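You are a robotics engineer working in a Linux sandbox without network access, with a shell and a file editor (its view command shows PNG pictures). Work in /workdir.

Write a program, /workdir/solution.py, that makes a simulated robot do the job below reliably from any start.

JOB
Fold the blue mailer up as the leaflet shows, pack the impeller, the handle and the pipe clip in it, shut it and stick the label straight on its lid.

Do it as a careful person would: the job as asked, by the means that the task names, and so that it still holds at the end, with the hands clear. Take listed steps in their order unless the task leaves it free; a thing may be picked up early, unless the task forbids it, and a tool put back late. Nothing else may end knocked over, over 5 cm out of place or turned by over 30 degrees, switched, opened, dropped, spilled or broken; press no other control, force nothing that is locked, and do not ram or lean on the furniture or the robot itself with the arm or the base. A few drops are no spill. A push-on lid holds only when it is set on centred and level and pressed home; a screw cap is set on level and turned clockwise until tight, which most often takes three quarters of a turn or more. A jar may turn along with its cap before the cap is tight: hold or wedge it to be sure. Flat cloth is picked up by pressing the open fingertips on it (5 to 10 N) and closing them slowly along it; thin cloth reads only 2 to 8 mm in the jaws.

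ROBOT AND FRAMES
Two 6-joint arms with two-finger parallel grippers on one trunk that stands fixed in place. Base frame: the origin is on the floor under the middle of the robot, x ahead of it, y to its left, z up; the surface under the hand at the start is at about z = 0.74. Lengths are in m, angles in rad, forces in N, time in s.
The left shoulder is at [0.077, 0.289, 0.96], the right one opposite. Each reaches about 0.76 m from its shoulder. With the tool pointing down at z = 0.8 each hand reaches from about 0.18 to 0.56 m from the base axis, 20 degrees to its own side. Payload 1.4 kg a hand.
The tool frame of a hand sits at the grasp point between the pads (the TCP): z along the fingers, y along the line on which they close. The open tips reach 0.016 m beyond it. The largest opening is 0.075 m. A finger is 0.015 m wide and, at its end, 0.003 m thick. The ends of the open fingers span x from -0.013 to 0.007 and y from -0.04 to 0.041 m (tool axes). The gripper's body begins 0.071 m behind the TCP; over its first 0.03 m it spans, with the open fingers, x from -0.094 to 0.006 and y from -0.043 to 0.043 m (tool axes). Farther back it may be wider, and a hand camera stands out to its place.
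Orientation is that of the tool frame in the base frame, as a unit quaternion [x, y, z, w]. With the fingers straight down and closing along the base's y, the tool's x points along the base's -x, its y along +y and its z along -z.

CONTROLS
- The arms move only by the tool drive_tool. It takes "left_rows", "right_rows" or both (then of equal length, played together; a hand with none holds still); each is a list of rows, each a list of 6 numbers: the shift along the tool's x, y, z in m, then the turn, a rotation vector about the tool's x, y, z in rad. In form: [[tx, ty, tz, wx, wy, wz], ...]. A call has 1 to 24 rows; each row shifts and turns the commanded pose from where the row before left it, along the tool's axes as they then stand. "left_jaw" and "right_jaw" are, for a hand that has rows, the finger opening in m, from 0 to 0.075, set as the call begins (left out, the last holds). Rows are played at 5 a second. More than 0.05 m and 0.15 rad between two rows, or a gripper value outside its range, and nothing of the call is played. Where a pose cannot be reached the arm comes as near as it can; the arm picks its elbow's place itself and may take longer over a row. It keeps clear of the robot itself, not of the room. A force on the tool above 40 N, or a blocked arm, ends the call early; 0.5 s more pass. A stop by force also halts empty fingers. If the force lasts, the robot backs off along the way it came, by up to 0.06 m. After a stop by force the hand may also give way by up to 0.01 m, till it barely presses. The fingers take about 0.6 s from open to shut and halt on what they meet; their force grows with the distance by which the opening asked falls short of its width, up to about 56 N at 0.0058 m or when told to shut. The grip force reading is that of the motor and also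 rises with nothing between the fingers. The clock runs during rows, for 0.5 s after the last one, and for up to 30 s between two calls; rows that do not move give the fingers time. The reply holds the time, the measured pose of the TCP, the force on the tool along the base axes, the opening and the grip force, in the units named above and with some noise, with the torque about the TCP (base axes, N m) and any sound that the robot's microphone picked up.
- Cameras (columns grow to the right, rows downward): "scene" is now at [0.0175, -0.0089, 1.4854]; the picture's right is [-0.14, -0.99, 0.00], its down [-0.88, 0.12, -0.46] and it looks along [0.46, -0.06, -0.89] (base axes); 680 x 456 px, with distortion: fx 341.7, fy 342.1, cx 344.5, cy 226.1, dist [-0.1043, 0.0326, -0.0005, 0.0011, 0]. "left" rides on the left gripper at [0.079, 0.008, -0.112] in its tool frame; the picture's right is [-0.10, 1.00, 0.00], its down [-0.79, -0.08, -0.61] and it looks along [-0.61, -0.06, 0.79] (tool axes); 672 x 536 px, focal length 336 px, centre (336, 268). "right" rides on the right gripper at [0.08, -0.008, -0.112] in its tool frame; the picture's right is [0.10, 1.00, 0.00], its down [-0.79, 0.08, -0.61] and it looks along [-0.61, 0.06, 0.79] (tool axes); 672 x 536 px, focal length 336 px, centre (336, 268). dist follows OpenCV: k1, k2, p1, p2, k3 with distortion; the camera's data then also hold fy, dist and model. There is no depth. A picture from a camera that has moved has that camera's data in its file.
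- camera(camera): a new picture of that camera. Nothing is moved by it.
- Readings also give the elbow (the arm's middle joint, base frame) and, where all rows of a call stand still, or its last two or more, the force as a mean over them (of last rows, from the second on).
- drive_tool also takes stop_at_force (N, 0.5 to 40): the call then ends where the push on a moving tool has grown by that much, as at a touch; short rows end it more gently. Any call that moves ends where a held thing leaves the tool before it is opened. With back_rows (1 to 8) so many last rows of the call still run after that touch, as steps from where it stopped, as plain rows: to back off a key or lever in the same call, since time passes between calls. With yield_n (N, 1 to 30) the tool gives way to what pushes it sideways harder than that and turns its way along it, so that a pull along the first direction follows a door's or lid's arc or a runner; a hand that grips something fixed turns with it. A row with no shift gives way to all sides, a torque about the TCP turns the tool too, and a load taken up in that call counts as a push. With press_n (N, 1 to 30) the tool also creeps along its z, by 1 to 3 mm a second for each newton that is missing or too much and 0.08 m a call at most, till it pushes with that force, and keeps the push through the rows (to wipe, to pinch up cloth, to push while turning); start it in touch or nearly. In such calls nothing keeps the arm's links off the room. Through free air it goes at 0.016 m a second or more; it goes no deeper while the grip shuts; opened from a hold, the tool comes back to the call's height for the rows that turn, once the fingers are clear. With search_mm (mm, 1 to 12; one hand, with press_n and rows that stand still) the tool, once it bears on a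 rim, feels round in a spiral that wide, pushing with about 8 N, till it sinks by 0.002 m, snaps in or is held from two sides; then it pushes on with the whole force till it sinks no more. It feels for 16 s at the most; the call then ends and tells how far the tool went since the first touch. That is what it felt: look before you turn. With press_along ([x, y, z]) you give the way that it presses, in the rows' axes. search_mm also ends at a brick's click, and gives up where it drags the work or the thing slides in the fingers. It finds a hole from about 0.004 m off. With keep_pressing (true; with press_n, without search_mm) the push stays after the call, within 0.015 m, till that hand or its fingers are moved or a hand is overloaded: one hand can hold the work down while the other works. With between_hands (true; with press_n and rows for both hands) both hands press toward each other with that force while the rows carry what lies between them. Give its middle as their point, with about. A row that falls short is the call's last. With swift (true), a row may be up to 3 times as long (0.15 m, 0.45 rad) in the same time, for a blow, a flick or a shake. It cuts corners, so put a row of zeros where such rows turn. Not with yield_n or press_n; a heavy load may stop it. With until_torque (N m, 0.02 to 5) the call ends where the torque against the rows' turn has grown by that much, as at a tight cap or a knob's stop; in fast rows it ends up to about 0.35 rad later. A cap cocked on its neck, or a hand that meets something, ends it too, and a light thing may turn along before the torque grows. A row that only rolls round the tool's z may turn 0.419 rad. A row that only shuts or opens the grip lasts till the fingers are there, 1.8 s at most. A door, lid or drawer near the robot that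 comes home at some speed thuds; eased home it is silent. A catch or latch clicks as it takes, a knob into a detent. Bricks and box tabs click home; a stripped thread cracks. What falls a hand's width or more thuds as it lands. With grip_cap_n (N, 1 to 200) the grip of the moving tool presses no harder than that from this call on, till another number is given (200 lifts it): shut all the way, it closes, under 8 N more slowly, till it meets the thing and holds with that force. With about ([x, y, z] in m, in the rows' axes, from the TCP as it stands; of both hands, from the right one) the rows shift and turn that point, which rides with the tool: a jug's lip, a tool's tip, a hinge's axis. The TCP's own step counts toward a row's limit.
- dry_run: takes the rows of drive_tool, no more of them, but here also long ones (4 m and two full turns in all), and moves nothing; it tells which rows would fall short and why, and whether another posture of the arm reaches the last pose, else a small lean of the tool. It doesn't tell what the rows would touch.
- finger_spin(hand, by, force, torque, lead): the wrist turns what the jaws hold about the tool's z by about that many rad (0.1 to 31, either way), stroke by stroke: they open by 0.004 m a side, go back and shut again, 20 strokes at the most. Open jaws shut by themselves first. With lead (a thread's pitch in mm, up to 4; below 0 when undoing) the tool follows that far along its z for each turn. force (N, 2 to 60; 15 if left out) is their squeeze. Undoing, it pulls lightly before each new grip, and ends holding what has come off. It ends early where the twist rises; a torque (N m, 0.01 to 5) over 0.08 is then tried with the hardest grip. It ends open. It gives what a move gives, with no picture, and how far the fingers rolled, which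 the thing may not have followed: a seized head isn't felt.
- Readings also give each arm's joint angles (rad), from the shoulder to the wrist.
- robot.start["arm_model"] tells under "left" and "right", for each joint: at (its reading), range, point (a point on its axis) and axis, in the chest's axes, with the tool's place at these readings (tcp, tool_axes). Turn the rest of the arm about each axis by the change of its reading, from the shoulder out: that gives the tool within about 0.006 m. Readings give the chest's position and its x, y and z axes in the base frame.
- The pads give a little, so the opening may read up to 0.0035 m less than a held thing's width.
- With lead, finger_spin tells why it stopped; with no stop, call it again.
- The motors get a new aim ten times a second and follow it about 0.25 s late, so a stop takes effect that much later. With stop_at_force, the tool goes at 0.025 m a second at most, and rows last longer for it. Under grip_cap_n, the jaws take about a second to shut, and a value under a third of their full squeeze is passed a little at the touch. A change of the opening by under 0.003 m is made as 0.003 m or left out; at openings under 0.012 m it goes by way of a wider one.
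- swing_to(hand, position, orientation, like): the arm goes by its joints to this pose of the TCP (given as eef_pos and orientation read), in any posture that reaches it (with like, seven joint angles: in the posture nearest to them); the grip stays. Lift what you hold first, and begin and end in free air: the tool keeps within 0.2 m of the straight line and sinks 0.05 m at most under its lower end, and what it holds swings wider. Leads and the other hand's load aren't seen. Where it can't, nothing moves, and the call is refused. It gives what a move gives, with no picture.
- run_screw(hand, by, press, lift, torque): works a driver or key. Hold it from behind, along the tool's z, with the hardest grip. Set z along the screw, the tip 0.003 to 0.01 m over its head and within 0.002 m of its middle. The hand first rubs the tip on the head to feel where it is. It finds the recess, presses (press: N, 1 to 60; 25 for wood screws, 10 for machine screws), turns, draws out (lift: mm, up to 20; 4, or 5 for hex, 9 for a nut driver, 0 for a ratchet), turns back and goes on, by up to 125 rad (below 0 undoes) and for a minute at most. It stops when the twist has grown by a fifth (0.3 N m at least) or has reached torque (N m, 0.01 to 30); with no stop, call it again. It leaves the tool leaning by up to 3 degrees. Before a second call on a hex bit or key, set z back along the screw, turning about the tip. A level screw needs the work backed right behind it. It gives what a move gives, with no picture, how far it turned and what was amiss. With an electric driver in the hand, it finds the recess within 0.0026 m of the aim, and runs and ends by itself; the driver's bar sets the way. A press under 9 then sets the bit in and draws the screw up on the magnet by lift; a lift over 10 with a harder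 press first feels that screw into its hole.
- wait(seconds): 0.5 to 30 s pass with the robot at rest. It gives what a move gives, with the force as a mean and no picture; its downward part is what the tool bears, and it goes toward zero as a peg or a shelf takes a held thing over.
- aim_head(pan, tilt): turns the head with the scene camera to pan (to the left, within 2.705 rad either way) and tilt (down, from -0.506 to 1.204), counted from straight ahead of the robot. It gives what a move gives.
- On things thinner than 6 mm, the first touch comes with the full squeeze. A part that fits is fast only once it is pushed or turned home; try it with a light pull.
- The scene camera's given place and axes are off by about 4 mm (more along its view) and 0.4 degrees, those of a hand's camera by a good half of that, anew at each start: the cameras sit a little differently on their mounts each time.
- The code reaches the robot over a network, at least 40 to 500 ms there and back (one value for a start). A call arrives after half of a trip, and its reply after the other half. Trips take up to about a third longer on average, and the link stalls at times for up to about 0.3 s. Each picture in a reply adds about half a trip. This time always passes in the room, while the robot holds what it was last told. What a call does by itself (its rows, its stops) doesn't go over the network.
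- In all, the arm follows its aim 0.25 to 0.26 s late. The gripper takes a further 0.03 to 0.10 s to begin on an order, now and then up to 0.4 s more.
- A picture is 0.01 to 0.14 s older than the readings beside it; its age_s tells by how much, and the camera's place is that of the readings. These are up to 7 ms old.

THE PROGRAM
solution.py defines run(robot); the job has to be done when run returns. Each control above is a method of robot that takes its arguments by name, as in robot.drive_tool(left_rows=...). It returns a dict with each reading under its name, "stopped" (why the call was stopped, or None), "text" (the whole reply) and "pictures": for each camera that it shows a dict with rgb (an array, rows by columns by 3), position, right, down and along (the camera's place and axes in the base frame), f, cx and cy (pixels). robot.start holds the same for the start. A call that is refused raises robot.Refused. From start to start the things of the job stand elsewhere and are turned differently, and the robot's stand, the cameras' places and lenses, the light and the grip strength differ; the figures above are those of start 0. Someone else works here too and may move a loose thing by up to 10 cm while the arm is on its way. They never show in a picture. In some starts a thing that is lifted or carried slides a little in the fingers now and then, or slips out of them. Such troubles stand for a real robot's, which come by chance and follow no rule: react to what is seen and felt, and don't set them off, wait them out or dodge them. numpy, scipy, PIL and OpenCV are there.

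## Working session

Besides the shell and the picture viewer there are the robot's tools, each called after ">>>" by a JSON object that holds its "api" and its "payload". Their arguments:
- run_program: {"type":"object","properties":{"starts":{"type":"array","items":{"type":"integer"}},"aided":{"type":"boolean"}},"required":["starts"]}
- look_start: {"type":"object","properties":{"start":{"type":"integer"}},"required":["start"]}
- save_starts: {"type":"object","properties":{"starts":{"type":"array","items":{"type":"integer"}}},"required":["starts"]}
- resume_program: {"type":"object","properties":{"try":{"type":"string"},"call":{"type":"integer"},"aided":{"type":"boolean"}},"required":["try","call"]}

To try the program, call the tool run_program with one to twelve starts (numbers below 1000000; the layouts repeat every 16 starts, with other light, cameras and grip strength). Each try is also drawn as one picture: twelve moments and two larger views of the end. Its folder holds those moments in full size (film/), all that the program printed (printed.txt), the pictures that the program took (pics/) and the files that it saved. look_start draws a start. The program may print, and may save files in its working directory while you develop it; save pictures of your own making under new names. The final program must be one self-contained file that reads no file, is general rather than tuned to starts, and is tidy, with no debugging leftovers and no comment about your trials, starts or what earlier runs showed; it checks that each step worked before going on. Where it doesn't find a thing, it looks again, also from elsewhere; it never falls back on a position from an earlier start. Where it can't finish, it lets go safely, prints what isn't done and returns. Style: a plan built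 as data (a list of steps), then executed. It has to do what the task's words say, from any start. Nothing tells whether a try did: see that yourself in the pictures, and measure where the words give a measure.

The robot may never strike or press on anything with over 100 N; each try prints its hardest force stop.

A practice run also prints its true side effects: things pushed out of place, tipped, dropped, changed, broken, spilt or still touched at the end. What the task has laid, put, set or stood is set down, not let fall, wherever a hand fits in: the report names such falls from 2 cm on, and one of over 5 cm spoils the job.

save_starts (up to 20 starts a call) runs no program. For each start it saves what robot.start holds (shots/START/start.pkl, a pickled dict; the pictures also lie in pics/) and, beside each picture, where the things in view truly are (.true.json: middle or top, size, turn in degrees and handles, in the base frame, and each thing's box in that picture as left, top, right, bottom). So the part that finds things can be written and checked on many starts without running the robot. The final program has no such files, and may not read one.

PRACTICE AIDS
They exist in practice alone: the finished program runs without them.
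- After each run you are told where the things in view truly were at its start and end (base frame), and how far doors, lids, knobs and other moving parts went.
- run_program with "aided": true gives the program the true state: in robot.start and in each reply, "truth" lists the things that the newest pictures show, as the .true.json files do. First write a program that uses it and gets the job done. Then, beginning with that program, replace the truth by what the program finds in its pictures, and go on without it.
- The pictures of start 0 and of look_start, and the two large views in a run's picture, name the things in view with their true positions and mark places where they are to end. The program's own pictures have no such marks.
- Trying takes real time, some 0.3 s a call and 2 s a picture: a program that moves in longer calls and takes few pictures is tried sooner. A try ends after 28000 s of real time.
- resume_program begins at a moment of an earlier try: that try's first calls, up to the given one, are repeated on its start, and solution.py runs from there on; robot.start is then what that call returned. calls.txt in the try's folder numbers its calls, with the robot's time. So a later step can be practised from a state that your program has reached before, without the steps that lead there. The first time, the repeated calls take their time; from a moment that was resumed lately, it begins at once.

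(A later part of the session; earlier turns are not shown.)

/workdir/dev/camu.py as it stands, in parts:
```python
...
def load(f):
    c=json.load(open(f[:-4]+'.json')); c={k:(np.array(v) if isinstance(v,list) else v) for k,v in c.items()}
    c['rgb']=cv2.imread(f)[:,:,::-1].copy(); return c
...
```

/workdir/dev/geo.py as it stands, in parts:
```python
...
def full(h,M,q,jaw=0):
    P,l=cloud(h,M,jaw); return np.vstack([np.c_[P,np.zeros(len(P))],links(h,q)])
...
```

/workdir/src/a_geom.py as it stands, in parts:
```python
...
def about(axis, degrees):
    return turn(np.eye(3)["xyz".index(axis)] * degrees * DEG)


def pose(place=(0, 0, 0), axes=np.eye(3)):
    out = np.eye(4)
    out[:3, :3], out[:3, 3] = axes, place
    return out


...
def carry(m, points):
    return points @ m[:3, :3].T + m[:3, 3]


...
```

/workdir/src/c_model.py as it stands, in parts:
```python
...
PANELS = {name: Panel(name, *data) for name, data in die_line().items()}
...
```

```bash
cd /workdir/src; cat d_track.py e_rig.py z_dev.py
```

```text
# ---------------------------------------------------------------- seeing

class View:
    """A picture with its lens, its colours evened out, and the camera's pose."""

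    def __init__(self, name, picture):
        self.name = name
        self.focus = np.array([picture["f"], picture.get("fy", picture["f"])])
        self.centre = np.array([picture["cx"], picture["cy"]])
        self.dist = np.array(picture.get("dist", np.zeros(5)))
        axes = np.c_[picture["right"], picture["down"], picture["along"]]
        self.told = pose(picture["position"], Rotation.from_matrix(axes).as_matrix())
        self.pose = self.told
        rgb = cv2.GaussianBlur(np.asarray(picture["rgb"]).astype(np.float32), (0, 0), 0.6)
        spread = (rgb.max(2) - rgb.min(2)) / (rgb.max(2) + 1)
        grey = rgb[(spread < 0.3) & (rgb.mean(2) > 70)]
        white = np.median(grey / grey.mean(1)[:, None], 0) if len(grey) > 2000 else np.ones(3)
        self.rgb = rgb / white.astype(np.float32)
        self.blue = self.rgb[..., 2] - self.rgb[..., 0]
        self.tint = self.blue / (self.rgb[..., 2] + self.rgb[..., 0] + 20)
        self.hidden = np.zeros(self.blue.shape, np.uint8)

    @property
    def eye(self):
        return self.pose[:3, 3]

    def depth(self, points):
        return (points - self.eye) @ self.pose[:3, 2]

    def project(self, points):
        local = (points - self.eye) @ self.pose[:3, :3]
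        x, y = (local[:, :2] / np.maximum(local[:, 2:], 0.005)).T
        k1, k2, p1, p2, k3 = self.dist
        r = np.minimum(x * x + y * y, 2.0)
        gain = 1 + k1 * r + k2 * r * r + k3 * r ** 3
        flat = np.c_[x * gain + 2 * p1 * x * y + p2 * (r + 2 * x * x),
                     y * gain + p1 * (r + 2 * y * y) + 2 * p2 * x * y]
        return flat * self.focus + self.centre

    def hide(self, hulls):
        """Mark what the robot's own parts cover."""
        self.hidden[:] = 0
        for corners in hulls:
            corners = corners[self.depth(corners) > 0.015]
            if len(corners) > 2:
                outline = cv2.convexHull(np.clip(self.project(corners), -9000, 9000).astype(np.int32))
                cv2.fillConvexPoly(self.hidden, outline, 1)
        self.hidden = cv2.dilate(self.hidden, np.ones((7, 7), np.uint8))

    def sample(self, image, pixels, outside=0.0, order=1):
        return map_coordinates(image, [pixels[..., 1], pixels[..., 0]], order=order, cval=outside)

    def covered(self, pixels):
        return self.sample(self.hidden, pixels, 1, 0) > 0

    def blue_ends(self, pixels, normals, radius):
        """How far along each normal the blue ends, the nearest such place within radius, or nan."""
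        steps = np.arange(-np.ceil(radius.max()) - 3, np.ceil(radius.max()) + 3.1, 0.5)
        line = pixels[:, None] + normals[:, None] * steps[None, :, None]
        blue, tint, covered = self.sample(self.blue, line), self.sample(self.tint, line), self.covered(line)
        n = len(steps)

        def at(values, k):
            return values[:, 6 + k:n - 6 + k]

        inside = (at(blue, -3) + at(blue, -5)) / 2
        good = (at(tint, -4) > 0.22) & (at(tint, -6) > 0.22) & ~at(covered, -4) & ~at(covered, 4)
        good &= np.minimum(at(tint, 2), at(tint, 4)) < 0.55 * at(tint, -5)
        good &= np.minimum(at(blue, 2), at(blue, 4)) < 0.5 * inside
        slope = [at(blue, k - 1) - at(blue, k + 1) for k in (-1, 0, 1)]
        good &= (slope[1] >= slope[0]) & (slope[1] > slope[2]) & (slope[1] > 0.17 * inside)
        found = steps[6:-6] + 0.25 * (slope[0] - slope[2]) / np.minimum(slope[0] - 2 * slope[1] + slope[2], -1e-3)
        found = np.where(good & (np.abs(steps[6:-6]) <= radius[:, None]), found, np.inf)
        best = found[np.arange(len(found)), np.abs(found).argmin(1)]
        return np.where(np.isfinite(best), best, np.nan)


PLACE = np.arange(3)
ANGLE = {name: 3 + k for k, name in enumerate(CREASES)}
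OFFSET = {hand: 3 + len(CREASES) + 6 * k + np.arange(6) for k, hand in enumerate(HANDS)}
MOUNT = {name: 15 + len(CREASES) + 6 * k + np.arange(6) for k, name in enumerate(HANDS + ("scene",))}
PLAY = np.array([6, 5, 7, 6, 4, 4]) * 1e-3


class Tracker:
    """A Kalman filter over the mailer's place and creases and the errors of arms and cameras.

    It fits the outlines of the panels to the edges of the blue in a picture."""

    def __init__(self, arms):
        self.arms = arms
        sigma = np.full(MOUNT["scene"][-1] + 1, 0.3 * DEG)
        for hand in HANDS:
            sigma[OFFSET[hand]] = 0.02, 0.025, 0.025, 0.025, 0.035, 0.04
            sigma[MOUNT[hand]] = [0.002] * 3 + [0.25 * DEG] * 3
        sigma[MOUNT["scene"]] = [0.003, 0.003, 0.005] + [0.35 * DEG] * 3
        self.x, self.cov = np.zeros(len(sigma)), np.diag(sigma ** 2)
        self.seen_at = {hand: arms[hand].q for hand in HANDS}

    @property
    def frame(self):
        return pose((*self.x[:2], TABLE), turn((0, 0, self.x[2])))

    @property
    def poses(self):
        return panel_poses(self.frame, self.x[3:3 + len(CREASES)])

    def angle(self, name):
        return self.x[ANGLE[name]] / DEG

    def doubt(self, name):
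        return np.sqrt(self.cov[ANGLE[name], ANGLE[name]]) / DEG

    def loosen(self, index, sigma):
        self.cov[index, index] += np.square(sigma)

    def expect(self, name, degrees, within):
        k = ANGLE[name]
        self.cov[k, :] = self.cov[:, k] = 0
        self.x[k], self.cov[k, k] = degrees * DEG, (within * DEG) ** 2

    def shaken(self, mm, degrees):
        self.loosen(PLACE, (mm * MM, mm * MM, degrees * DEG))

    def place_camera(self, view):
        """Put the view where the camera truly is; returns the axes and points of the arm's joints."""
        mount = self.x[MOUNT[view.name]]
        view.pose = view.told @ pose(mount[:3], turn(mount[3:]))
        for hand, arm in self.arms.items():
            arm.offset = self.x[OFFSET[hand]]
        if view.name in HANDS:
            arm = self.arms[view.name]
            true, points, axes = arm.chain(arm.q + arm.offset)
            view.pose = true @ inverse(arm.chain(arm.q)[0]) @ view.pose
            return axes, points

    def prepare(self, view):
        if view.name in HANDS:
            q = self.arms[view.name].q
            moved = min(1, 0.15 + np.linalg.norm(q - self.seen_at[view.name]) / 0.5)
            self.loosen(OFFSET[view.name], PLAY * moved)
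            self.seen_at[view.name] = q
        self.place_camera(view)
        hulls = []
        for hand, arm in self.arms.items():
            parts, camera = arm.hulls()
            hulls += parts[:3] if hand == view.name else parts + [camera]
        view.hide(hulls)

    def outline(self, view, wanted=slice(None)):
        """The rim points that should show as edges: index, place, pixel, normal, pixels per metre."""
        poses = self.poses
        index = np.arange(len(RIM))[wanted]
        m = np.array(list(poses.values()))[RIM_PANEL[index]]
        points = np.einsum("nij,nj->ni", m[:, :3, :3], RIM[index]) + m[:, :3, 3]
        out, face = np.einsum("nij,nj->ni", m[:, :3, :3], RIM_OUT[index]), m[:, :3, 2]
        sight = view.eye - points
        far = np.linalg.norm(sight, axis=1)
        sight /= far[:, None]
        facing = (face * sight).sum(1)
        points = points + face * np.sign(facing)[:, None] * CARD / 2
        across = np.cross(np.cross(out, face), sight)
        across *= (np.sign((across * out).sum(1)) / (np.linalg.norm(across, axis=1) + 1e-9))[:, None]
        pixels = view.project(points)
        along = view.project(points + np.cross(out, face) * MM) - pixels
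        normals = along[:, ::-1] * (1, -1) / (np.linalg.norm(along, axis=1)[:, None] + 1e-9)
        scale = ((view.project(points + across * MM) - pixels) * normals).sum(1) / MM
        normals *= np.sign(scale)[:, None]
        scale = np.abs(scale)
        gap = across * (3 / (scale + 1e-9))[:, None]
        ok = (view.depth(points) > 0.03) & (np.abs(facing) > 0.12) & ~view.covered(pixels)
        ok &= np.abs(first_hit(poses, view.eye, points - gap) - 1) * far < 0.001 + 5 / (scale * np.abs(facing) + 1e-9)
        behind = first_hit(poses, view.eye, points + gap)
        ok &= np.isinf(behind) | (RIM_CUT[index] & ((out * sight).sum(1) * CARD * scale > 1.2) & (behind > 1))
        return index[ok], points[ok], pixels[ok], normals[ok], (across * scale[:, None])[ok]

    def slopes(self, view, index, points, gain):
        """How each edge moves in the picture with each unknown."""
        moment = np.cross(points, gain)

        def turning(axes, pivots):
            return moment @ axes.T + gain @ np.cross(pivots, axes).T

        poses, jac = self.poses, np.zeros((len(index), len(self.x)))
        jac[:, :2] = gain[:, :2]
        jac[:, 2:3] = turning(np.array([[0, 0, 1.0]]), self.frame[:3, 3])
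        axes = np.array([poses[n][:3, :3] @ PANELS[n].axis for n in CREASES])
        pivots = np.array([carry(poses[n], PANELS[n].point) for n in CREASES])
        jac[:, 3:3 + len(CREASES)] = turning(axes, pivots) * RIM_MOVED[index]
        if view.name in HANDS:
            jac[:, OFFSET[view.name]] = -turning(*self.place_camera(view))
        jac[:, MOUNT[view.name]] = -np.c_[gain @ view.pose[:3, :3], turning(view.pose[:3, :3].T, view.eye)]
        return jac

    def fit(self, view, rounds=9):
        """Update from one picture. Returns, for the rim points in view, their index and whether they match."""
        start, prior = self.x.copy(), np.linalg.inv(self.cov)
        information = prior
        for k in range(rounds):
            self.place_camera(view)
            index, points, pixels, normals, gain = self.outline(view)
            if len(index) < 8:
                return index, np.zeros(len(index), bool)
            jac, scale = self.slopes(view, index, points, gain), np.linalg.norm(gain, axis=1)
            noise = np.hypot(0.5, scale * np.where(RIM_CUT[index], 0.5, 1.2) * MM)
            spread = np.sqrt(((jac @ self.cov) * jac).sum(1)) * 0.6 ** k
            miss = view.blue_ends(pixels, normals, np.clip(3 * spread, 1.5 + 2 * noise, 45))
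            ok = np.isfinite(miss)
            step, loose = np.zeros(len(start)), np.hypot(noise, 0.6 * spread)[ok]
            for _ in range(4):
                weight = 0.25 / noise[ok] ** 2 / (1 + ((miss[ok] - jac[ok] @ step) / loose) ** 2) ** 2
                weight *= (noise[ok] / loose) ** 1
                information = prior + jac[ok].T @ (weight[:, None] * jac[ok])
                step = np.linalg.solve(information, jac[ok].T @ (weight * miss[ok]) + prior @ (start - self.x))
            self.x = self.x + step
        self.cov = np.linalg.inv(information)
        self.place_camera(view)
        return index, np.abs(np.nan_to_num(miss, nan=99)) < 0.7 + 1.5 * noise


# ---------------------------------------------------------------- the robot

class Rig:
    """The robot's controls in terms of true fingertip poses, and what is known of the scene."""

    def __init__(self, robot):
        self.robot = robot
        self.arms = {hand: Arm(hand, robot.start) for hand in HANDS}
        self.mailer = Tracker(self.arms)

    def call(self, control, **arguments):
        reply = getattr(self.robot, control)(**arguments)
        if "left_joint angles" in reply:
            for arm in self.arms.values():
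                arm.read(reply)
        return reply

    def wait(self, seconds):
        self.call("wait", seconds=float(seconds))

    def picture(self, camera):
        view = View(camera, self.call("camera", camera=camera)["pictures"][camera])
        self.mailer.prepare(view)
        return view

    def look(self, camera):
        return self.mailer.fit(self.picture(camera))

    def at(self, x, y, z, axes):
        """A pose given in the mailer's frame, in millimetres."""
        return self.mailer.frame @ pose(np.array([x, y, z]) * MM, axes)

    def along(self, x, y, z):
        return self.mailer.frame[:3, :3] @ np.array([x, y, z], float)

    def where(self, hand):
        """The fingertips in the mailer's frame, in millimetres."""
        return carry(inverse(self.mailer.frame), self.arms[hand].tip[:3, 3]) / MM

    def play(self, commands, rest, options):
        """Send joint commands to the arms as rows, followed by rest rows that stand still."""
        rows = {hand: [] for hand in commands}
        for k in range(max(map(len, commands.values())) + rest):
            ends = {hand: (self.arms[hand].sent, qs[min(k, len(qs) - 1)]) for hand, qs in commands.items()}
            steps = [self.arms[hand].step(*ends[hand]) for hand in ends]
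            n = 1 + int(max(max(np.linalg.norm(s[:3]) / 0.045, np.linalg.norm(s[3:]) / 0.135) for s in steps))
            for hand, (a, b) in ends.items():
                qs = np.linspace(a, b, n + 1)
                rows[hand] += [self.arms[hand].step(*pair).tolist() for pair in zip(qs, qs[1:])]
                self.arms[hand].sent = b
        for k in range(0, len(rows[hand]), 24):
            reply = self.call("drive_tool", **{hand + "_rows": rows[hand][k:k + 24] for hand in rows}, **options)
            if reply["stopped"] or "out of reach" in reply["text"]:
                for hand in rows:
                    self.arms[hand].resync()
                raise Trouble(f"the move was cut short: {reply['stopped'] or reply['text'][-200:]}")

    def move(self, hand, targets, force=(0, 0, 0), step=25, swing=6, jaw=None, settle=0, rest=2, **options):
        """Take the fingertips through the targets, step mm and swing degrees a row.

        force is the push of the fingertips (one, or one for each target); settle is how often a
        remaining miss is corrected."""
        arm = self.arms[hand]
        targets = targets if isinstance(targets, list) else [targets]
        path, forces = [arm.goal], []
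        for target, push in zip(targets, np.broadcast_to(force, (len(targets), 3))):
            piece = between(path[-1], target, step * MM, swing * DEG)
            path += piece
            forces += [push] * len(piece)
        if jaw is not None:
            options[hand + "_jaw"] = jaw * MM
        before = arm.q
        self.play({hand: arm.commands(path[1:], forces)}, rest, options)
        for _ in range(settle):
            if np.linalg.norm((arm.tip - path[-1])[:3, 3]) < 0.9 * MM:
                break
            arm.learn(before)
            before = arm.q
            self.play({hand: arm.commands(path[-1:], forces[-1:])}, 1, {})


# ---- dev harness
import pickle, traceback, zlib, base64, time
np.set_printoptions(precision=1, suppress=True, linewidth=200)
TN={'front wall':'front','back wall':'back','lid':'lid','tuck flap':'tuck'}
for _s in HANDS: TN.update({f'{_s} outer wall':f'{_s} outer',f'{_s} wall top':f'{_s} top',f'{_s} inner wall':f'{_s} inner',f'{_s} front ear':f'{_s} front ear',f'{_s} back ear':f'{_s} back ear',f'{_s} lid wing':f'{_s} wing'})
def short(n): return ''.join(w[0] for w in n.split()) if ' ' in n else n
class DevRig(Rig):
    seed=True
    def __init__(s,robot):
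        super().__init__(robot); s.truth={}; s.n=0; s.t=0; s.fresh={}; s.note(robot.start)
    def note(s,r):
        s.t=r.get('t',s.t)
        if r.get('truth'): s.fresh={}
        for t in r.get('truth',[]):
            s.truth[t['name']]=t
            if t['name'][12:] in TN and 'now' in t: s.fresh[TN[t['name'][12:]]]=t['now']
        x=[l for l in r['text'].split('\n') if not l.startswith(('left_','right_','chest','head','t:','taken')) and 'joints allow' not in l]
        if x or r['stopped']: print('  !!',s.n,r['stopped'],str(x)[:250])
    def call(s,control,**a):
        r=super().call(control,**a); s.n+=1; s.note(r)
        if control=='camera': s.pic=r['pictures'][a['camera']]
        return r
    def state(rig): return dict(arms={h:rig.arms[h].__dict__ for h in HANDS},mailer={n:v for n,v in rig.mailer.__dict__.items() if n!='arms'},rig={n:v for n,v in rig.__dict__.items() if n not in('robot','pic','arms','mailer')})
    def reseed(s,pos=False):
        m=s.truth['blue mailer']; k=s.mailer
        d=np.r_[m['centre'][:2],(m['yaw']+90)*DEG]-k.x[:3]
        if pos or np.abs(d[:2]).max()>0.012 or abs(d[2])>3*DEG: k.x[:3]+=d; k.shaken(4,1.5)
        for n,a in s.fresh.items(): k.expect(n,a,1.5)
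    def picture(s,c):
        if s.seed: s.reseed()
        v=super().picture(c); s.view=None
        pickle.dump((c,s.pic,s.state(),s.fresh),open(f'look{s.n:03d}.pkl','wb'))
        return v
    def look(s,c):
        t0=s.arms[c].tip if c in HANDS else None; f0=s.mailer.frame
        i,ok=super().look(c)
        if t0 is not None and (ok.sum()<0.75*len(i) or np.linalg.norm(((inverse(s.mailer.frame)@s.arms[c].tip)-(inverse(f0)@t0))[:3,3])>0.005): print(f'  look{s.n} {c} {ok.sum()}/{len(i)} d',((inverse(s.mailer.frame)@s.arms[c].tip)-(inverse(f0)@t0))[:3,3]*1000)
        return i,ok
    def show(s,tag,*hs):
        o=f'{tag} #{s.n} '
        for h in hs: o+=f"{h[0]}:{s.where(h)} F{np.round(s.arms[h].force@s.mailer.frame[:3,:3]).astype(int)} j{s.arms[h].jaw*1000:.0f} "
        m=s.truth.get('blue mailer')
        if m: o+=f"box({m['centre'][0]*1000:.0f},{m['centre'][1]*1000:.0f},{m['yaw']+90:.0f}{',t%d'%m['tilt'] if m['tilt'] else ''}) "+' '.join(f'{short(n)}={a:.0f}' for n,a in sorted(s.fresh.items()) if abs(a)>1.5)
        print(o)
def restore(st,robot=None):
    rig=DevRig.__new__(DevRig); rig.robot=robot
    rig.arms={h:Arm.__new__(Arm) for h in HANDS}; rig.mailer=Tracker.__new__(Tracker)
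    for h in HANDS: rig.arms[h].__dict__.update(st['arms'][h])
    rig.mailer.__dict__.update(st['mailer'],arms=rig.arms); rig.__dict__.update(st['rig']); return rig
def run(robot):
    k0=0
    if RESUME:
        k0,st=pickle.loads(zlib.decompress(base64.b64decode(RESUME))); rig=restore(st,robot)
    else: rig=DevRig(robot)
    if type(robot).__name__=='Mock': robot.attach(rig)
    try:
        for k,(f,*a) in list(enumerate(DEV))[k0:]:
            print('==',k,f.__name__,*a,f'@{rig.n} t={rig.t}')
            pickle.dump((k,rig.state()),open(f'ck{k}.pkl','wb'))
            if f is stop: break
            f(rig,*a)
    except Exception as e: print('EXC',repr(e),[(f.name,f.lineno) for f in traceback.extract_tb(e.__traceback__)][1:])
def stop(rig): pass
```

```bash
cd /workdir/src; cat mk.py mock.py sh.py x/com.py x/x2.py; cat ../dev/geo.py
```

```text
#!/usr/bin/env python3
"mk.py exp.py [run stage]: build a dev solution, optionally resuming at a stage of an earlier run"
import sys,glob,zlib,base64,pickle,os,py_compile
os.chdir('/workdir/src'); s=''.join(open(f).read() for f in sorted(glob.glob('[a-y]_*.py')))+open('z_dev.py').read()+open('x/com.py').read()+open(sys.argv[1]).read()
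r='None'
if len(sys.argv)>2:
    d=glob.glob(f'../runs/{int(sys.argv[2]):03d}_*')[0]; b=open(f'{d}/ck{sys.argv[3]}.pkl','rb').read(); r=repr(base64.b64encode(zlib.compress(b)))
    print('resume',os.path.basename(d),pickle.loads(b)[1]['rig']['n'])
open('../solution.py','w').write(s+f'\nRESUME={r}\n'); py_compile.compile('../solution.py',doraise=True)
"kinematic stand-in for the robot: catches exceptions, unreachable poses and keep-clear hits. usage: mock.py start"
import sys,os,pickle,json,glob,io,contextlib
sys.path[:0]=['/workdir','/workdir/dev']; os.chdir('/workdir/dev'); import geo
os.makedirs('/tmp/mock',exist_ok=True); os.chdir('/tmp/mock')
import solution as S, numpy as np
class Mock:
    class Refused(Exception): pass
    def __init__(s,n):
        s.start=pickle.load(open(f'/workdir/shots/{n}/start.pkl','rb')); t={}
        for f in glob.glob(f'/workdir/shots/{n}/pics/*.true.json'):
            j=json.load(open(f)); t.update({x['name']:x for x in(j if isinstance(j,list) else j['things'])})
        s.start['truth']=list(t.values()); s.said=set()
        s.X={h:S.inverse(S.Arm(h,s.start).chain(S.Arm(h,s.start).q)[0])@S.View(h,s.start['pictures'][h]).told for h in S.HANDS}
    def attach(s,rig):
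        s.rig=rig; rig.seed=False; s.q={h:a.q for h,a in rig.arms.items()}; s.jaw={h:a.jaw for h,a in rig.arms.items()}
        cm=S.Arm.commands
        def commands(arm,path,forces):
            q=arm.wanted; out=cm(arm,path,forces); o=rig.arms[S.OTHER[arm.hand]]; B=geo.full(o.hand,o.goal,o.wanted,o.jaw)
            for M in path[::2]+path[-1:]:
                q=arm.solve(M,q); A=geo.full(arm.hand,M,q,arm.jaw); l=geo.hand(arm.hand,arm.jaw)[1]; n=len(l)
                for k,v,lim in(('plate',geo.plate(A[:n,:3]).min(),0.008),('arm',geo.armarm(A[::2],B[::2]),0.015),('table',A[:n][l>1,2].min()-0.74,0.008),('joint',geo.margin(arm.hand,q)/10,0.007)):
                    if v<lim and (k,rig.n) not in s.said: s.said.add((k,rig.n)); sys.stderr.write(f'WARN #{rig.n} {arm.hand} {k} {v*1e3:.0f} at {S.carry(S.inverse(rig.mailer.frame),M[:3,3])*1e3}\n')
            return out
        S.Arm.commands=commands
    def reply(s):
        r=dict(stopped=None,text='',t=0)
        for h,a in s.rig.arms.items():
            q=np.zeros(7); q[S.JOINTS]=s.q[h]; r.update({h+'_joint angles':q,h+'_eef_pos':a.chain(s.q[h])[0][:3,3],h+'_force':[0,0,0],h+'_gripper_width':s.jaw[h],h+'_grasp_force':0})
        return r
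    def drive_tool(s,**k):
        for h in S.HANDS:
            if h+'_rows' in k:
                R=np.array(k[h+'_rows']); assert len(R)<=24 and np.linalg.norm(R[:,:3],axis=1).max()<0.05 and np.linalg.norm(R[:,3:],axis=1).max()<0.15
                s.q[h]=s.rig.arms[h].wanted; s.jaw[h]=k.get(h+'_jaw',s.jaw[h])
        return s.reply()
    def wait(s,seconds): return s.reply()
    def aim_head(s,pan,tilt): return s.reply()
    def camera(s,camera):
        p=dict(s.start['pictures'][camera]); p['rgb']=p['rgb']*0+120
        if camera in S.HANDS:
            M=s.rig.arms[camera].chain(s.q[camera])[0]@s.X[camera]; p.update(position=M[:3,3],right=M[:3,0],down=M[:3,1],along=M[:3,2])
        return dict(stopped=None,text='',pictures={camera:p})
o=io.StringIO()
with contextlib.redirect_stdout(o): S.run(Mock(int(sys.argv[1])))
for l in o.getvalue().split('\n'):
    if l.startswith(('==','EXC')) or len(sys.argv)>2: print(l)
#!/usr/bin/env python3
"sh.py run cols scale n...: montage of looks with the model's outline as it was before (red) and after (green) a refit"
import sys,glob,pickle,cv2,numpy as np
sys.path.insert(0,'/workdir'); import solution as S
d=glob.glob(f'/workdir/runs/{int(sys.argv[1]):03d}_*')[0]; cols=int(sys.argv[2]); sc=float(sys.argv[3]); ims=[]
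for n in sys.argv[4:]:
    plain=n.endswith('p'); n=int(n.rstrip('p')); c,pic,st,fresh=pickle.load(open(f'{d}/look{n:03d}.pkl','rb')); k=S.restore(st).mailer
    v=S.View(c,pic); k.prepare(v); im=cv2.resize(np.asarray(pic['rgb'])[:,:,::-1],None,fx=sc,fy=sc,interpolation=cv2.INTER_AREA if sc<1 else cv2.INTER_CUBIC)
    if not plain:
        for p in k.outline(v)[2]: cv2.circle(im,tuple(map(int,(p+0.5)*sc)),0,(0,0,255),-1)
        k.fit(v)
        for p in k.outline(v)[2]: cv2.circle(im,tuple(map(int,(p+0.5)*sc)),1,(0,255,0),-1)
    if c!='scene': im=im[::-1,::-1].copy()
    elif 0: pass
    cv2.putText(im,f'{n} {c}',(3,14),0,0.5,(0,255,255),1); ims.append(im)
H=max(i.shape[0] for i in ims);W=max(i.shape[1] for i in ims)
g=np.zeros((H*((len(ims)+cols-1)//cols),W*cols,3),np.uint8)
for k,i in enumerate(ims): g[k//cols*H:k//cols*H+i.shape[0],k%cols*W:k%cols*W+i.shape[1]]=i
cv2.imwrite('/tmp/m.png',g)
def park(rig,h):
    rig.move(h,pose((0.28,SIGN[h]*0.36,0.97),aim(h)),step=40)
def init(rig):
    rig.reseed(True)
    for h in HANDS: park(rig,h)
    rig.look('scene')
def drag(rig,h,x,y,yaw):
    R=aim(h,0,-8)
    rig.move(h,[rig.at(0,0,150,R),rig.at(0,0,60,R)],jaw=70); rig.look(h)
    rig.move(h,rig.at(0,0,10,R),settle=1); rig.move(h,rig.at(0,0,2,R),step=3,force=(0,0,-7))
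    F=pose((x,y,TABLE),about('z',yaw))
    rig.move(h,F@pose((0,0,0.002),R),step=8,swing=3,force=np.r_[4*(F-rig.mailer.frame)[:2,3]/np.linalg.norm((F-rig.mailer.frame)[:2,3]),-7]); rig.mailer.x[:3]=x,y,yaw*DEG
    rig.move(h,rig.arms[h].tip,step=8);
    rig.move(h,pose((0,0,0.06))@rig.arms[h].goal); rig.mailer.shaken(5,2); rig.look(h)
    rig.move(h,pose((0,0,0.1))@rig.arms[h].goal); park(rig,h); rig.look('scene')
def hold(rig,h,x=0,y=152,lean=15,jaw=70,f=22):
    s=SIGN[h]; R=aim(h,90,lean)
    rig.move(h,[rig.at(x,s*y,120,R),rig.at(x,s*y,40,R)],jaw=jaw); rig.look(h)
    rig.move(h,rig.at(x,s*y,9,R),settle=1); rig.move(h,rig.at(x,s*y,3,R),step=3,force=(0,0,-4))
    rig.move(h,rig.at(x,s*y,3,R),force=(0,0,-f)); rig.mailer.shaken(2,0.7); rig.mailer.loosen(OFFSET[h],0.015); rig.look(h); rig.show('hold',h)
def unhold(rig,h,up=60):
    g=rig.arms[h].goal; rig.move(h,g,force=(0,0,-4)); rig.move(h,[pose((0,0,0.01))@g],step=4); rig.move(h,pose((0,0,up*MM))@g)
def lift(rig,h,hinge,out,L,R,top,N=7):
    "friction lift of a flap: hinge point (x,y), outward direction, length"
    hinge=np.array([*hinge,0.]); out=np.array([*out,0.]); Z=np.array([0,0,1.])
    p=lambda r,a,z=0: rig.at(*(hinge+r*(out*cos(a)+Z*sin(a))+Z*z),R)
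    rig.move(h,[p(L+8,0,100),p(L+8,0,25)],jaw=0,settle=1); rig.look(h)
    rig.move(h,p(L+8,0,7),settle=3)
    rig.move(h,p(L+7,0,0),step=2,force=-1*Z)
    rig.move(h,p(L+3,0,0),force=rig.along(*(-N*out-1*Z))); rig.show('push',h)
    for A in [np.arange(5,top+1,5)]:
        rig.move(h,[p(L+2,a,0) for a in A],step=3,force=[rig.along(*(-N*(out*cos(a-8)+Z*sin(a-8)))) for a in A]); (rig.show('lifted',h) if A[-1]==top else 0)
    rig.move(h,p(L+20,top-3),step=6); rig.show('free',h)
def wing(rig,h):
    lift(rig,h,(186,SIGN[h]*77.5),(0,SIGN[h]),58,aim(h,0,12,-3),40)
    rig.move(h,pose((0,0,0.03))@rig.arms[h].goal); rig.look(h)
def sweep(rig,h):
    s=SIGN[h]; p=lambda x,y,z,lean,side: rig.at(x,s*y,z,aim(h,0,lean,side))
    rig.move(h,p(186,150,30,20,55),settle=1); rig.look(h)
    rig.move(h,p(186,146,4,20,55),settle=3); rig.show('low',h)
    rig.move(h,p(186,120,5,20,55),step=5); rig.show('in',h)
    rig.move(h,p(182,108,28,20,60),step=5); rig.show('up',h)
    rig.move(h,p(170,92,52,20,75),step=5); rig.show('up',h)
    rig.move(h,p(160,66,60,15,82),step=5); rig.show('in',h); rig.look(OTHER[h])
    rig.move(h,p(120,66,60,10,82),step=6); rig.show('sweep',h)
    rig.move(h,p(90,66,56,5,80),step=6,force=rig.along(-1,0,1)); rig.show('sweep',h)
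    rig.move(h,p(66,66,54,0,75),step=6,force=rig.along(-3,0,0)); rig.show('sweep',h); rig.look(OTHER[h]); rig.look(h); rig.look('scene')
    rig.move(h,p(120,66,35,10,68),step=8); rig.show('off',h)
def over(rig,h,a0,stops,down):
    s=SIGN[h]
    def p(a,r=52): return rig.at(56.5+r*cos(a)+7*sin(a),s*66,1.5+r*sin(a)-5*cos(a),aim(h,0,np.interp(a,[30,70],[10,0]),np.interp(a,[20,60,130,160],[68,72,68,58])))
    for A in stops:
        As=np.arange(a0+5,A+1,5); a0=A
        rig.move(h,[p(a) for a in As],step=6,force=[rig.along(-sin(a),0,cos(a))*a/35 for a in As]); rig.show(f'arc{A}',h)
    rig.look(OTHER[h]); rig.look('scene')
    rig.wait(3)
    rig.move(h,[p(a) for a in range(A-5,down-1,-5)],step=10); rig.show('back',h); rig.look(OTHER[h]); rig.look(h); rig.look('scene')
DEV=[(init,),(drag,'left',0.36,0.04,0),(hold,'right',180,20,35,55),(wing,'left'),(unhold,'right'),(hold,'right',-12,50,20,45),(sweep,'left'),(unhold,'right'),(hold,'right'),(over,'left',35,(90,120,140,160),60),(stop,)]
"offline geometry: hand cloud, mailer panels, clearances, wireframe views"
import pickle,cv2
from kin0 import *
exec(open('lib1.py').read().split('class Arm')[0])
S0=pickle.load(open('/workdir/shots/0/start.pkl','rb')); K={h:Kin(S0['arm_model'][h]) for h in('left','right')}
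def boxpts(lo,hi,d=0.012):
    g=[np.linspace(a,b,max(2,int((b-a)/d)+1)) for a,b in zip(lo,hi)]; P=np.array(np.meshgrid(*g)).reshape(3,-1).T
    return P[((P==lo)|(P==hi)).any(1)]
import functools
@functools.cache
def hand(h,jaw=0):
    "points in the tip frame, labels 0 tip end,1 finger,2 body,3 camera"
    o=[];l=[]
    for d in np.r_[0:0.02:0.004,0.02:0.072:0.008]:
        x0=max(-0.094,-0.003-1.25*d); 
        for x in np.linspace(x0,0.007,max(3,int((0.007-x0)/0.006))):
            th=0.003+0.27*d
            for y in(jaw/2,jaw/2+th):
                for s in(1,-1): o.append([x,s*y,0.016-d]); l.append(0 if d<0.022 else 1)
    B=[boxpts([-0.094,-0.043,-0.088],[0.006,0.043,-0.06])]
    a=np.arange(16)*np.pi/8; B.append(np.array([[-0.044+0.03*np.cos(t),0.03*np.sin(t),z] for t in a for z in np.arange(-0.1,-0.16,-0.012)]))
    cy=0.008 if h=='left' else -0.008; C=boxpts([-0.021,-0.021,-0.025],[0.021,0.021,0.002])@ry(-37.7).T+[0.079,cy,-0.112]
    C=np.vstack([C,np.linspace([0.0,cy,-0.13],[0.075,cy,-0.13],8)])
    B=np.vstack(B); return np.vstack([o,B,C])-TIP,np.r_[l,[2]*len(B),[3]*len(C)]
def links(h,q):
    p,R,Pj,A=K[h].fk(q,True); o=[]
    for a,b,r in((Pj[1],Pj[2],0.04),(Pj[2],Pj[3],0.035),(Pj[3],Pj[4],0.035),(Pj[4],Pj[5],0.032)):
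        o+=[[*x,r] for x in np.linspace(a,b,max(2,int(np.linalg.norm(b-a)/0.03)))]
    o+=[[*(Pj[4]+A[4]*t),0.036] for t in(-0.022,0.022)]+[[*(Pj[3]+A[3]*t),0.038] for t in(-0.03,0.03)]
    return np.array(o)
def ik(h,M,q=None):
    M=M@T(-TIP); best=None
    d=M[:2,3]-[0.06,0.3 if h=='left' else -0.3]
    for q0 in([] if q is None else [q])+[[-np.arctan2(d[1],d[0]),0.5,1.5,1.0,1.57,r] for r in(0,1.5,-1.5)]:
        q1,e=K[h].ik(M[:3,3],M[:3,:3],q0)
        if best is None or e<best[1]: best=(q1,e)
        if e<1e-4: break
    return best
def margin(h,q): return np.minimum(q-K[h].rng[:,0],K[h].rng[:,1]-q).min()
# panels: name: (parent, hinge point, hinge axis, outline mm)
def _panels():
    o={'base':(None,None,None,[(-56.5,-88.4),(56.5,-88.4),(56.5,88.4),(-56.5,88.4)]),
    'front':('base',(-56.5,0),(0,1),[(-56.5,-85),(-56.5,85),(-124,85),(-124,10),(-116,6),(-114,0),(-116,-6),(-124,-10),(-124,-85)]),
    'back':('base',(56.5,0),(0,-1),[(56.5,-85),(124.5,-85),(124.5,85),(56.5,85)]),
    'lid':('back',(124.5,0),(0,-1),[(124.5,-77.5),(234.3,-77.5),(234.3,77.5),(124.5,77.5)]),
    'tuck':('lid',(234.3,0),(0,-1),[(234.3,-72.6),(276,-72.6),(290,-66.7),(295.8,-52.6),(295.8,52.6),(290,66.7),(276,72.6),(234.3,72.6)])}
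    for s,n in((1,'L'),(-1,'R')):
        m=lambda p:[(x,s*y) for x,y in p]; ear=[(60,85),(121,85),(121,111),(106,137),(60,137)]
        o['outer'+n]=('base',(0,s*88.4),(s,0),m([(-58,88.4),(58,88.4),(58,156.5),(-58,156.5)]))
        o['top'+n]=('outer'+n,(0,s*156.5),(s,0),m([(-54,156.5),(54,156.5),(54,163.2),(-54,163.2)]))
        o['inner'+n]=('top'+n,(0,s*163.2),(s,0),m([(-53.7,163.2),(53.7,163.2),(51,228.5),(-51,228.5)]))
        o['fear'+n]=('front',(0,s*85),(s,0),m([(-x,y) for x,y in ear])); o['bear'+n]=('back',(0,s*85),(s,0),m(ear))
        o['wing'+n]=('lid',(0,s*77.5),(s,0),m([(126,77.5),(226.6,77.5),(207,135.7),(172,135.7),(153,120),(137,101)]))
    return o
PAN=_panels()
def pframes(ang,F=np.eye(4)):
    o={}
    for n,(par,p,a,_) in PAN.items():
        if par is None: o[n]=F@T((0,0,0.0015)); continue
        p=np.array([*p,0])/1000; o[n]=o[par]@T(p,rotv(np.array([*a,0])*ang.get(n,0)*D))@T(-p)
    return o
def pdist(n,M,Pw):
    Q=(Pw-M[:3,3])@M[:3,:3]; V=np.array(PAN[n][3])/1000; E=np.roll(V,-1,0)-V; d=Q[:,None,:2]-V
    t=np.clip((d*E).sum(2)/(E*E).sum(1),0,1); e=np.linalg.norm(d-t[...,None]*E,axis=2).min(1)
    cr=((V[:,1]>Q[:,None,1])!=(V[:,1]+E[:,1]>Q[:,None,1]))&(d[...,0]<E[:,0]*d[...,1]/np.where(E[:,1]==0,1e-9,E[:,1]))
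    return np.hypot(np.where(cr.sum(1)%2,0,e),Q[:,2])-0.0015
def cloud(h,M,jaw=0):
    P,l=hand(h,jaw); return P@M[:3,:3].T+M[:3,3],l
def plate(P): return np.hypot(np.maximum(P[:,0]-0.16,0),np.maximum(P[:,2]-0.848,0))
def armarm(A,B):
    from scipy.spatial.distance import cdist
    return (cdist(A[:,:3],B[:,:3])-A[:,3:]-B[:,3]).min()
def full(h,M,q,jaw=0):
    P,l=cloud(h,M,jaw); return np.vstack([np.c_[P,np.zeros(len(P))],links(h,q)])
def check(F,ang,hands,tag='',draw=None,quiet=False):
    "hands: {h:(pose in mailer frame,jaw)}"
    fr=pframes(ang,F); s=tag; A={}; worst=1
    for h,(M,jaw) in hands.items():
        M=F@M; q,e=ik(h,M); P,l=cloud(h,M,jaw); A[h]=full(h,M,q,jaw); Lk=links(h,q)
        ds={n:min(pdist(n,fr[n],P[l>0]).min(),(pdist(n,fr[n],Lk[:,:3])-Lk[:,3]).min()) for n in PAN}
        s+=f" |{h[0]} {'IK!%.3f'%e if e>1e-3 else 'm%.2f'%margin(h,q)} pl{plate(P).min()*1e3:.0f} tb{(P[l>1,2].min()-0.74)*1e3:.0f} "+' '.join(f'{n}{d*1e3:.0f}' for n,d in ds.items() if d<0.010)
    if len(A)==2: s+=f" |aa{armarm(*A.values())*1e3:.0f}"
    if not quiet: print(s)
    if draw is not None: draw.append(view(F,fr,A,tag))
def view(F,fr,A,tag,sc=900):
    ims=[]
    for u,v in(([0,-1,0],[-1,0,0]),([0,-1,0],[0,0,-1]),([1,0,0],[0,0,-1])):
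        im=np.full((380 if v[0] else 270,520,3),255,np.uint8); f=lambda P:np.int32(np.c_[(P-F[:3,3])@u*sc+260,(P-F[:3,3])@v*sc+255])
        for n,M in fr.items(): cv2.polylines(im,[f(np.c_[np.array(PAN[n][3])/1000,np.zeros(len(PAN[n][3]))]@M[:3,:3].T+M[:3,3])],True,(200,80,0),1)
        for (h,a) in A.items():
            for p,r in zip(f(a[:,:3]),a[:,3]): cv2.circle(im,tuple(map(int,p)),int(r*sc),(0,0,200) if h=='left' else (0,130,0),1)
        cv2.putText(im,tag,(3,12),0,0.45,(0,0,0),1); ims.append(im)
    return np.vstack(ims)
def Pm(x,y,z,R): return T(np.array([x,y,z])/1000,R)
if __name__=='__main__':
    import re
    R=pickle.load(open('../runs/017_start14/res.pkl','rb')); out=[]
    for r in R:
        m=re.search(r'\(row (\d+): ([^;]*); short by ([\d.]+) m',r[-1])
        if not m or 'would meet' not in m[2]: continue
        k,s=int(m[1]),float(m[3])
        if r[0]=='plate': out.append(round(plate(cloud('right',T((0.32-0.01*(k-2)+s,-0.1,r[1]),ori(*r[2])))[0]).min()*1e3))
        else:
            M=T((r[4],-0.15+0.01*(k-2)-s,0.8),ori(*r[3])); ML=T(*K['left'].fk(r[1]))@T(TIP)
            out.append(('a',round(1e3*armarm(full('right',M,ik('right',M)[0]),full('left',ML,r[1])))))
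    print([o for o in out if type(o)!=tuple]);print([o[1] for o in out if type(o)==tuple])
```

View /workdir/start0/pics/000_scene.png

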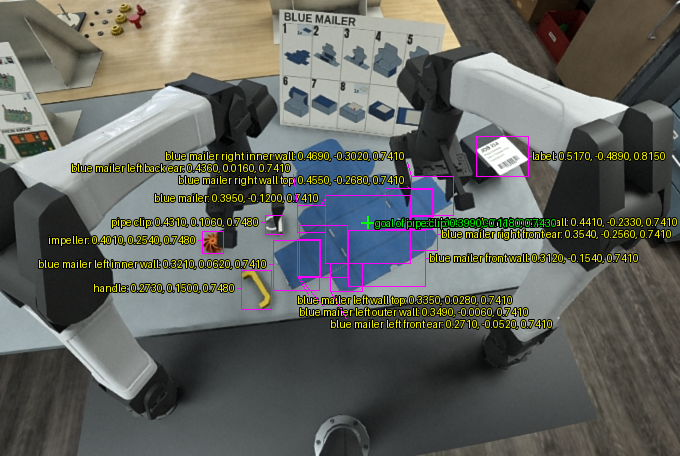

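View /workdir/runs/002_start0/pics/010_right.png

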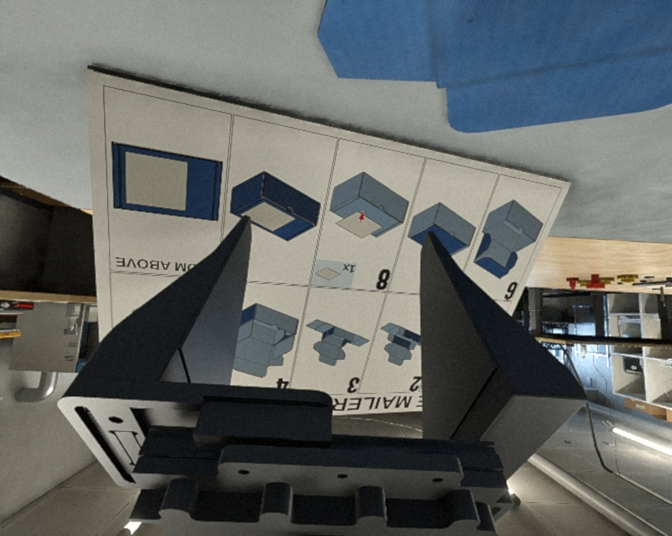

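```bash
cd /workdir; python3 -c "
import json
j=json.load(open('shots/11/pics/000_scene.true.json'))
for t in (j if isinstance(j,list) else j['things']): print(t)
"; ls runs
```

```text
{'name': 'blue mailer', 'centre': [0.256, 0.042, 0.741], 'size': [0.176, 0.113, 0.003], 'yaw': -98.0, 'tilt': 0, 'foot_top_z': [0.74, 0.743], 'box': [306, 273, 385, 332]}
{'name': 'impeller', 'centre': [0.341, 0.363, 0.748], 'size': [0.053, 0.053, 0.016], 'yaw': -130.0, 'tilt': 0, 'foot_top_z': [0.74, 0.756], 'box': [228, 245, 248, 263]}
{'name': 'blue mailer inside', 'top': [0.26, 0.042, 0.743], 'size': [0.132, 0.086], 'yaw': -98.0}
{'name': 'handle', 'centre': [0.527, 0.298, 0.748], 'size': [0.095, 0.03, 0.016], 'yaw': 97.0, 'tilt': 0, 'foot_top_z': [0.74, 0.756], 'box': [262, 198, 294, 209]}
{'name': 'pipe clip', 'centre': [0.423, 0.427, 0.748], 'size': [0.054, 0.04, 0.016], 'yaw': 170.0, 'tilt': 0, 'foot_top_z': [0.74, 0.756], 'box': [216, 216, 235, 233]}
{'name': 'label', 'centre': [0.232, -0.3, 0.815], 'size': [0.1, 0.091, 0.0], 'yaw': -119.0, 'tilt': 0, 'foot_top_z': [0.814, 0.816], 'box': [464, 293, 521, 352]}
{'name': 'label feeder', 'centre': [0.264, -0.319, 0.777], 'size': [0.12, 0.118, 0.075], 'yaw': -119.0, 'tilt': 0, 'foot_top_z': [0.74, 0.815], 'box': [458, 276, 532, 346]}
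{'name': 'blue mailer right lid wing', 'centre': [0.419, -0.084, 0.741], 'handles': [[0.426, -0.111, 0.741]], 'moves': 'turns', 'axis': [-0.99, 0.14, 0.0], 'pivot': [0.421, -0.059, 0.741], 'now': 0.0, 'shut_open': [90.0, 0.0], 'box': [386, 235, 412, 266]}
{'name': 'blue mailer right inner wall', 'centre': [0.228, -0.152, 0.741], 'handles': [[0.225, -0.178, 0.741]], 'moves': 'turns', 'axis': [-0.99, 0.14, 0.0], 'pivot': [0.233, -0.119, 0.741], 'now': 0.0, 'shut_open': [90.0, 0.0], 'box': [405, 299, 438, 341]}
{'name': 'blue mailer right back ear', 'centre': [0.329, -0.079, 0.741], 'handles': [[0.322, -0.098, 0.741]], 'moves': 'turns', 'axis': [-0.99, 0.14, 0.0], 'pivot': [0.334, -0.054, 0.741], 'now': 0.0, 'shut_open': [90.0, 0.0], 'box': [384, 268, 407, 295]}
{'name': 'blue mailer right wall top', 'centre': [0.234, -0.116, 0.741], 'moves': 'turns', 'axis': [-0.99, 0.14, 0.0], 'pivot': [0.234, -0.112, 0.741], 'now': 0.0, 'shut_open': [90.0, 0.0], 'box': [403, 299, 413, 337]}
{'name': 'blue mailer right outer wall', 'centre': [0.239, -0.079, 0.741], 'moves': 'turns', 'axis': [-0.99, 0.14, 0.0], 'pivot': [0.244, -0.045, 0.741], 'now': -0.0, 'shut_open': [90.0, 0.0], 'box': [375, 290, 411, 336]}
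{'name': 'blue mailer lid', 'centre': [0.434, 0.017, 0.741], 'moves': 'turns', 'axis': [-0.14, -0.99, 0.0], 'pivot': [0.379, 0.025, 0.741], 'now': -0.0, 'shut_open': [90.0, 0.0], 'box': [332, 221, 395, 266]}
{'name': 'blue mailer tuck flap', 'centre': [0.518, 0.006, 0.741], 'handles': [[0.54, 0.002, 0.741]], 'moves': 'turns', 'axis': [-0.14, -0.99, 0.0], 'pivot': [0.488, 0.01, 0.741], 'now': -0.0, 'shut_open': [90.0, 0.0], 'box': [345, 206, 395, 232]}
{'name': 'blue mailer back wall', 'centre': [0.346, 0.03, 0.741], 'moves': 'turns', 'axis': [-0.14, -0.99, 0.0], 'pivot': [0.312, 0.035, 0.741], 'now': -0.0, 'shut_open': [90.0, 0.0], 'box': [322, 251, 389, 290]}
{'name': 'blue mailer left inner wall', 'centre': [0.283, 0.237, 0.741], 'handles': [[0.287, 0.263, 0.741]], 'moves': 'turns', 'axis': [0.99, -0.14, 0.0], 'pivot': [0.279, 0.204, 0.741], 'now': 0.0, 'shut_open': [90.0, 0.0], 'box': [257, 261, 295, 303]}
002_start0
003_start0
004_start0
005_start0
006_start0
007_start0
008_start0
009_start0
010_start0
011_start0
012_start0
013_start0
014_start5
015_start0
016_start0
017_start14
018_start11
019_start11
020_start11
021_start11
022_start11
```

```bash
cd /workdir; ls runs/002_start0/pics/*.png; python3 -c "
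import cv2,numpy as np,glob
ims=[cv2.imread(f)[::-1,::-1] for f in sorted(glob.glob('runs/002_start0/pics/*right.png'))]
print(len(ims))
ims=[cv2.resize(i,None,fx=0.5,fy=0.5) for i in ims]
while len(ims)%3: ims.append(ims[0]*0)
cv2.imwrite('/tmp/m.png',np.vstack([np.hstack(ims[k:k+3]) for k in range(0,len(ims),3)]))
"
```

```text
runs/002_start0/pics/000_left.png
runs/002_start0/pics/000_right.png
runs/002_start0/pics/000_scene.png
runs/002_start0/pics/002_scene.png
runs/002_start0/pics/008_right.png
runs/002_start0/pics/010_right.png
runs/002_start0/pics/013_right.png
runs/002_start0/pics/015_right.png
runs/002_start0/pics/017_right.png
6
```

View /tmp/m.png

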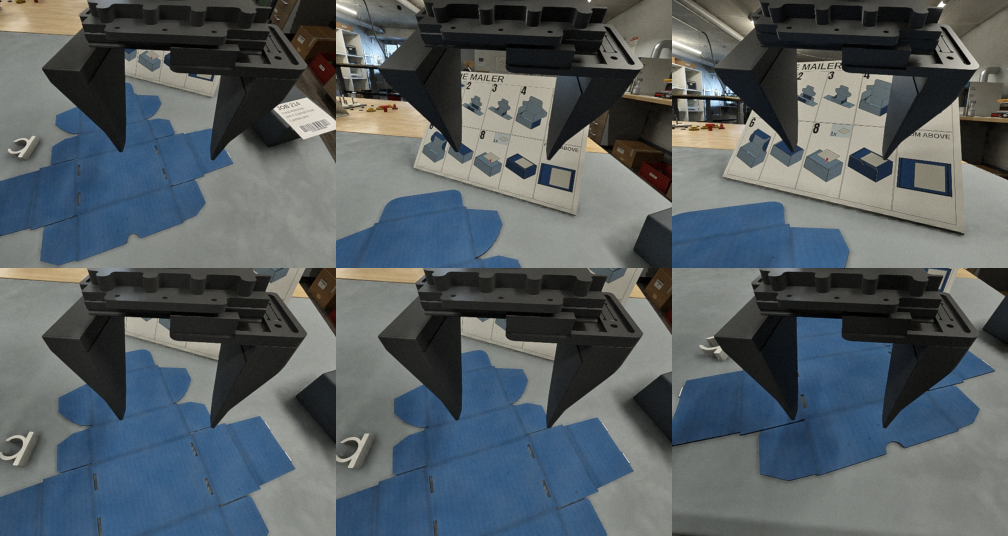

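```bash
cd /workdir; cat > dev/lay.py <<'E'
import json,glob,numpy as np,cv2,sys
sys.path.insert(0,'/workdir'); import solution as S
def things(n):
    t={}
    for f in glob.glob(f'/workdir/shots/{n}/pics/*.true.json'):
        j=json.load(open(f)); t.update({x['name']:x for x in(j if isinstance(j,list) else j['things'])})
    return t
if __name__=='__main__':
    ims=[]
    for n in range(16):
        t=things(n); im=np.full((230,400,3),255,np.uint8); f=lambda P:np.int32(np.c_[200-P[:,1]*310,(0.83-P[:,0])*310])
        m=t['blue mailer']; F=S.pose((*m['centre'][:2],0),S.about('z',m['yaw']+90))
        for p in S.PANELS.values(): cv2.polylines(im,[f(S.carry(F,p.corners))],True,(200,80,0),1)
        F=S.pose((0.35,0,0))
        for p in S.PANELS.values(): cv2.polylines(im,[f(S.carry(F,p.corners))],True,(190,190,190),1)
        o=f'{n:2d} '
        for k in('blue mailer','impeller','handle','pipe clip','label feeder','label'):
            if k not in t: o+=f'{k[:3]} ?  '; continue
            x=t[k]; o+=f"{k[-6:]}({x['centre'][0]:.2f},{x['centre'][1]:.2f},{x['yaw']+90:.0f}) "
            if k!='blue mailer':
                c=np.array([(a*x['size'][0]/2,b*x['size'][1]/2,0) for a,b in((1,1),(1,-1),(-1,-1),(-1,1))])
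                cv2.polylines(im,[f(S.carry(S.pose((*x['centre'][:2],0),S.about('z',x['yaw'])),c))],True,(0,0,200),1)
        print(o); cv2.putText(im,str(n),(3,14),0,0.5,(0,0,0),1); cv2.rectangle(im,(0,0),(399,229),(0,0,0)); ims.append(im)
    cv2.imwrite('/tmp/m.png',np.vstack([np.hstack(ims[k:k+4]) for k in range(0,16,4)]))
E
python3 dev/lay.py
```

```text
 0 mailer(0.40,-0.12,22) peller(0.40,0.25,-32) handle(0.27,0.15,-62) e clip(0.43,0.11,91) lab ?  label(0.52,-0.49,23) 
 1 mailer(0.30,-0.02,-22) peller(0.26,0.28,-78) handle(0.36,0.25,244) e clip(0.55,0.15,-21) lab ?  label(0.52,-0.32,-9) 
 2 mailer(0.49,-0.01,-62) peller(0.39,0.21,249) handle(0.27,0.10,245) e clip(0.47,0.34,-11) feeder(0.31,-0.38,-7) label(0.27,-0.37,-7) 
 3 mailer(0.40,-0.18,-7) peller(0.33,0.13,228) handle(0.58,0.09,127) e clip(0.46,0.24,244) lab ?  label(0.59,-0.53,36) 
 4 mailer(0.39,-0.10,-27) peller(0.37,0.14,67) handle(0.47,0.18,119) e clip(0.33,0.23,143) feeder(0.38,-0.39,-3) label(0.34,-0.39,-3) 
 5 mailer(0.33,-0.08,-14) peller(0.51,0.09,116) handle(0.43,0.29,203) e clip(0.51,0.29,230) lab ?  label(0.46,-0.37,32) 
 6 mailer(0.30,-0.04,-13) peller(0.48,0.08,-38) handle(0.44,0.29,230) e clip(0.55,0.17,155) lab ?  label(0.38,-0.41,-35) 
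 7 mailer(0.32,-0.02,-57) peller(0.21,0.32,-83) handle(0.40,0.29,202) e clip(0.52,0.25,204) lab ?  label(0.47,-0.36,23) 
 8 mailer(0.39,-0.21,25) peller(0.29,0.11,147) handle(0.47,0.09,54) e clip(0.34,0.24,86) lab ?  label(0.33,-0.52,25) 
 9 mailer(0.33,0.04,-4) peller(0.33,0.41,234) handle(0.43,0.30,256) e clip(0.33,0.33,1) lab ?  label(0.40,-0.24,-20) 
10 mailer(0.33,-0.15,-24) peller(0.28,0.18,124) handle(0.40,0.21,110) e clip(0.44,0.11,-80) lab ?  label(0.48,-0.46,37) 
11 mailer(0.26,0.04,-8) peller(0.34,0.36,-40) handle(0.53,0.30,187) e clip(0.42,0.43,260) feeder(0.26,-0.32,-29) label(0.23,-0.30,-29) 
12 mailer(0.27,0.05,-27) peller(0.47,0.27,181) handle(0.22,0.28,-75) e clip(0.33,0.33,-86) lab ?  label(0.42,-0.37,-8) 
13 mailer(0.44,-0.10,29) peller(0.33,0.30,96) handle(0.38,0.19,104) e clip(0.59,0.17,-49) lab ?  label(0.54,-0.41,7) 
14 mailer(0.25,-0.04,2) peller(0.46,0.25,164) handle(0.56,0.30,-69) e clip(0.36,0.23,88) lab ?  label(0.43,-0.38,8) 
15 mailer(0.58,-0.05,188) peller(0.43,0.32,132) handle(0.54,0.28,70) e clip(0.35,0.23,5) feeder(0.43,-0.29,8) label(0.39,-0.29,8) 
```

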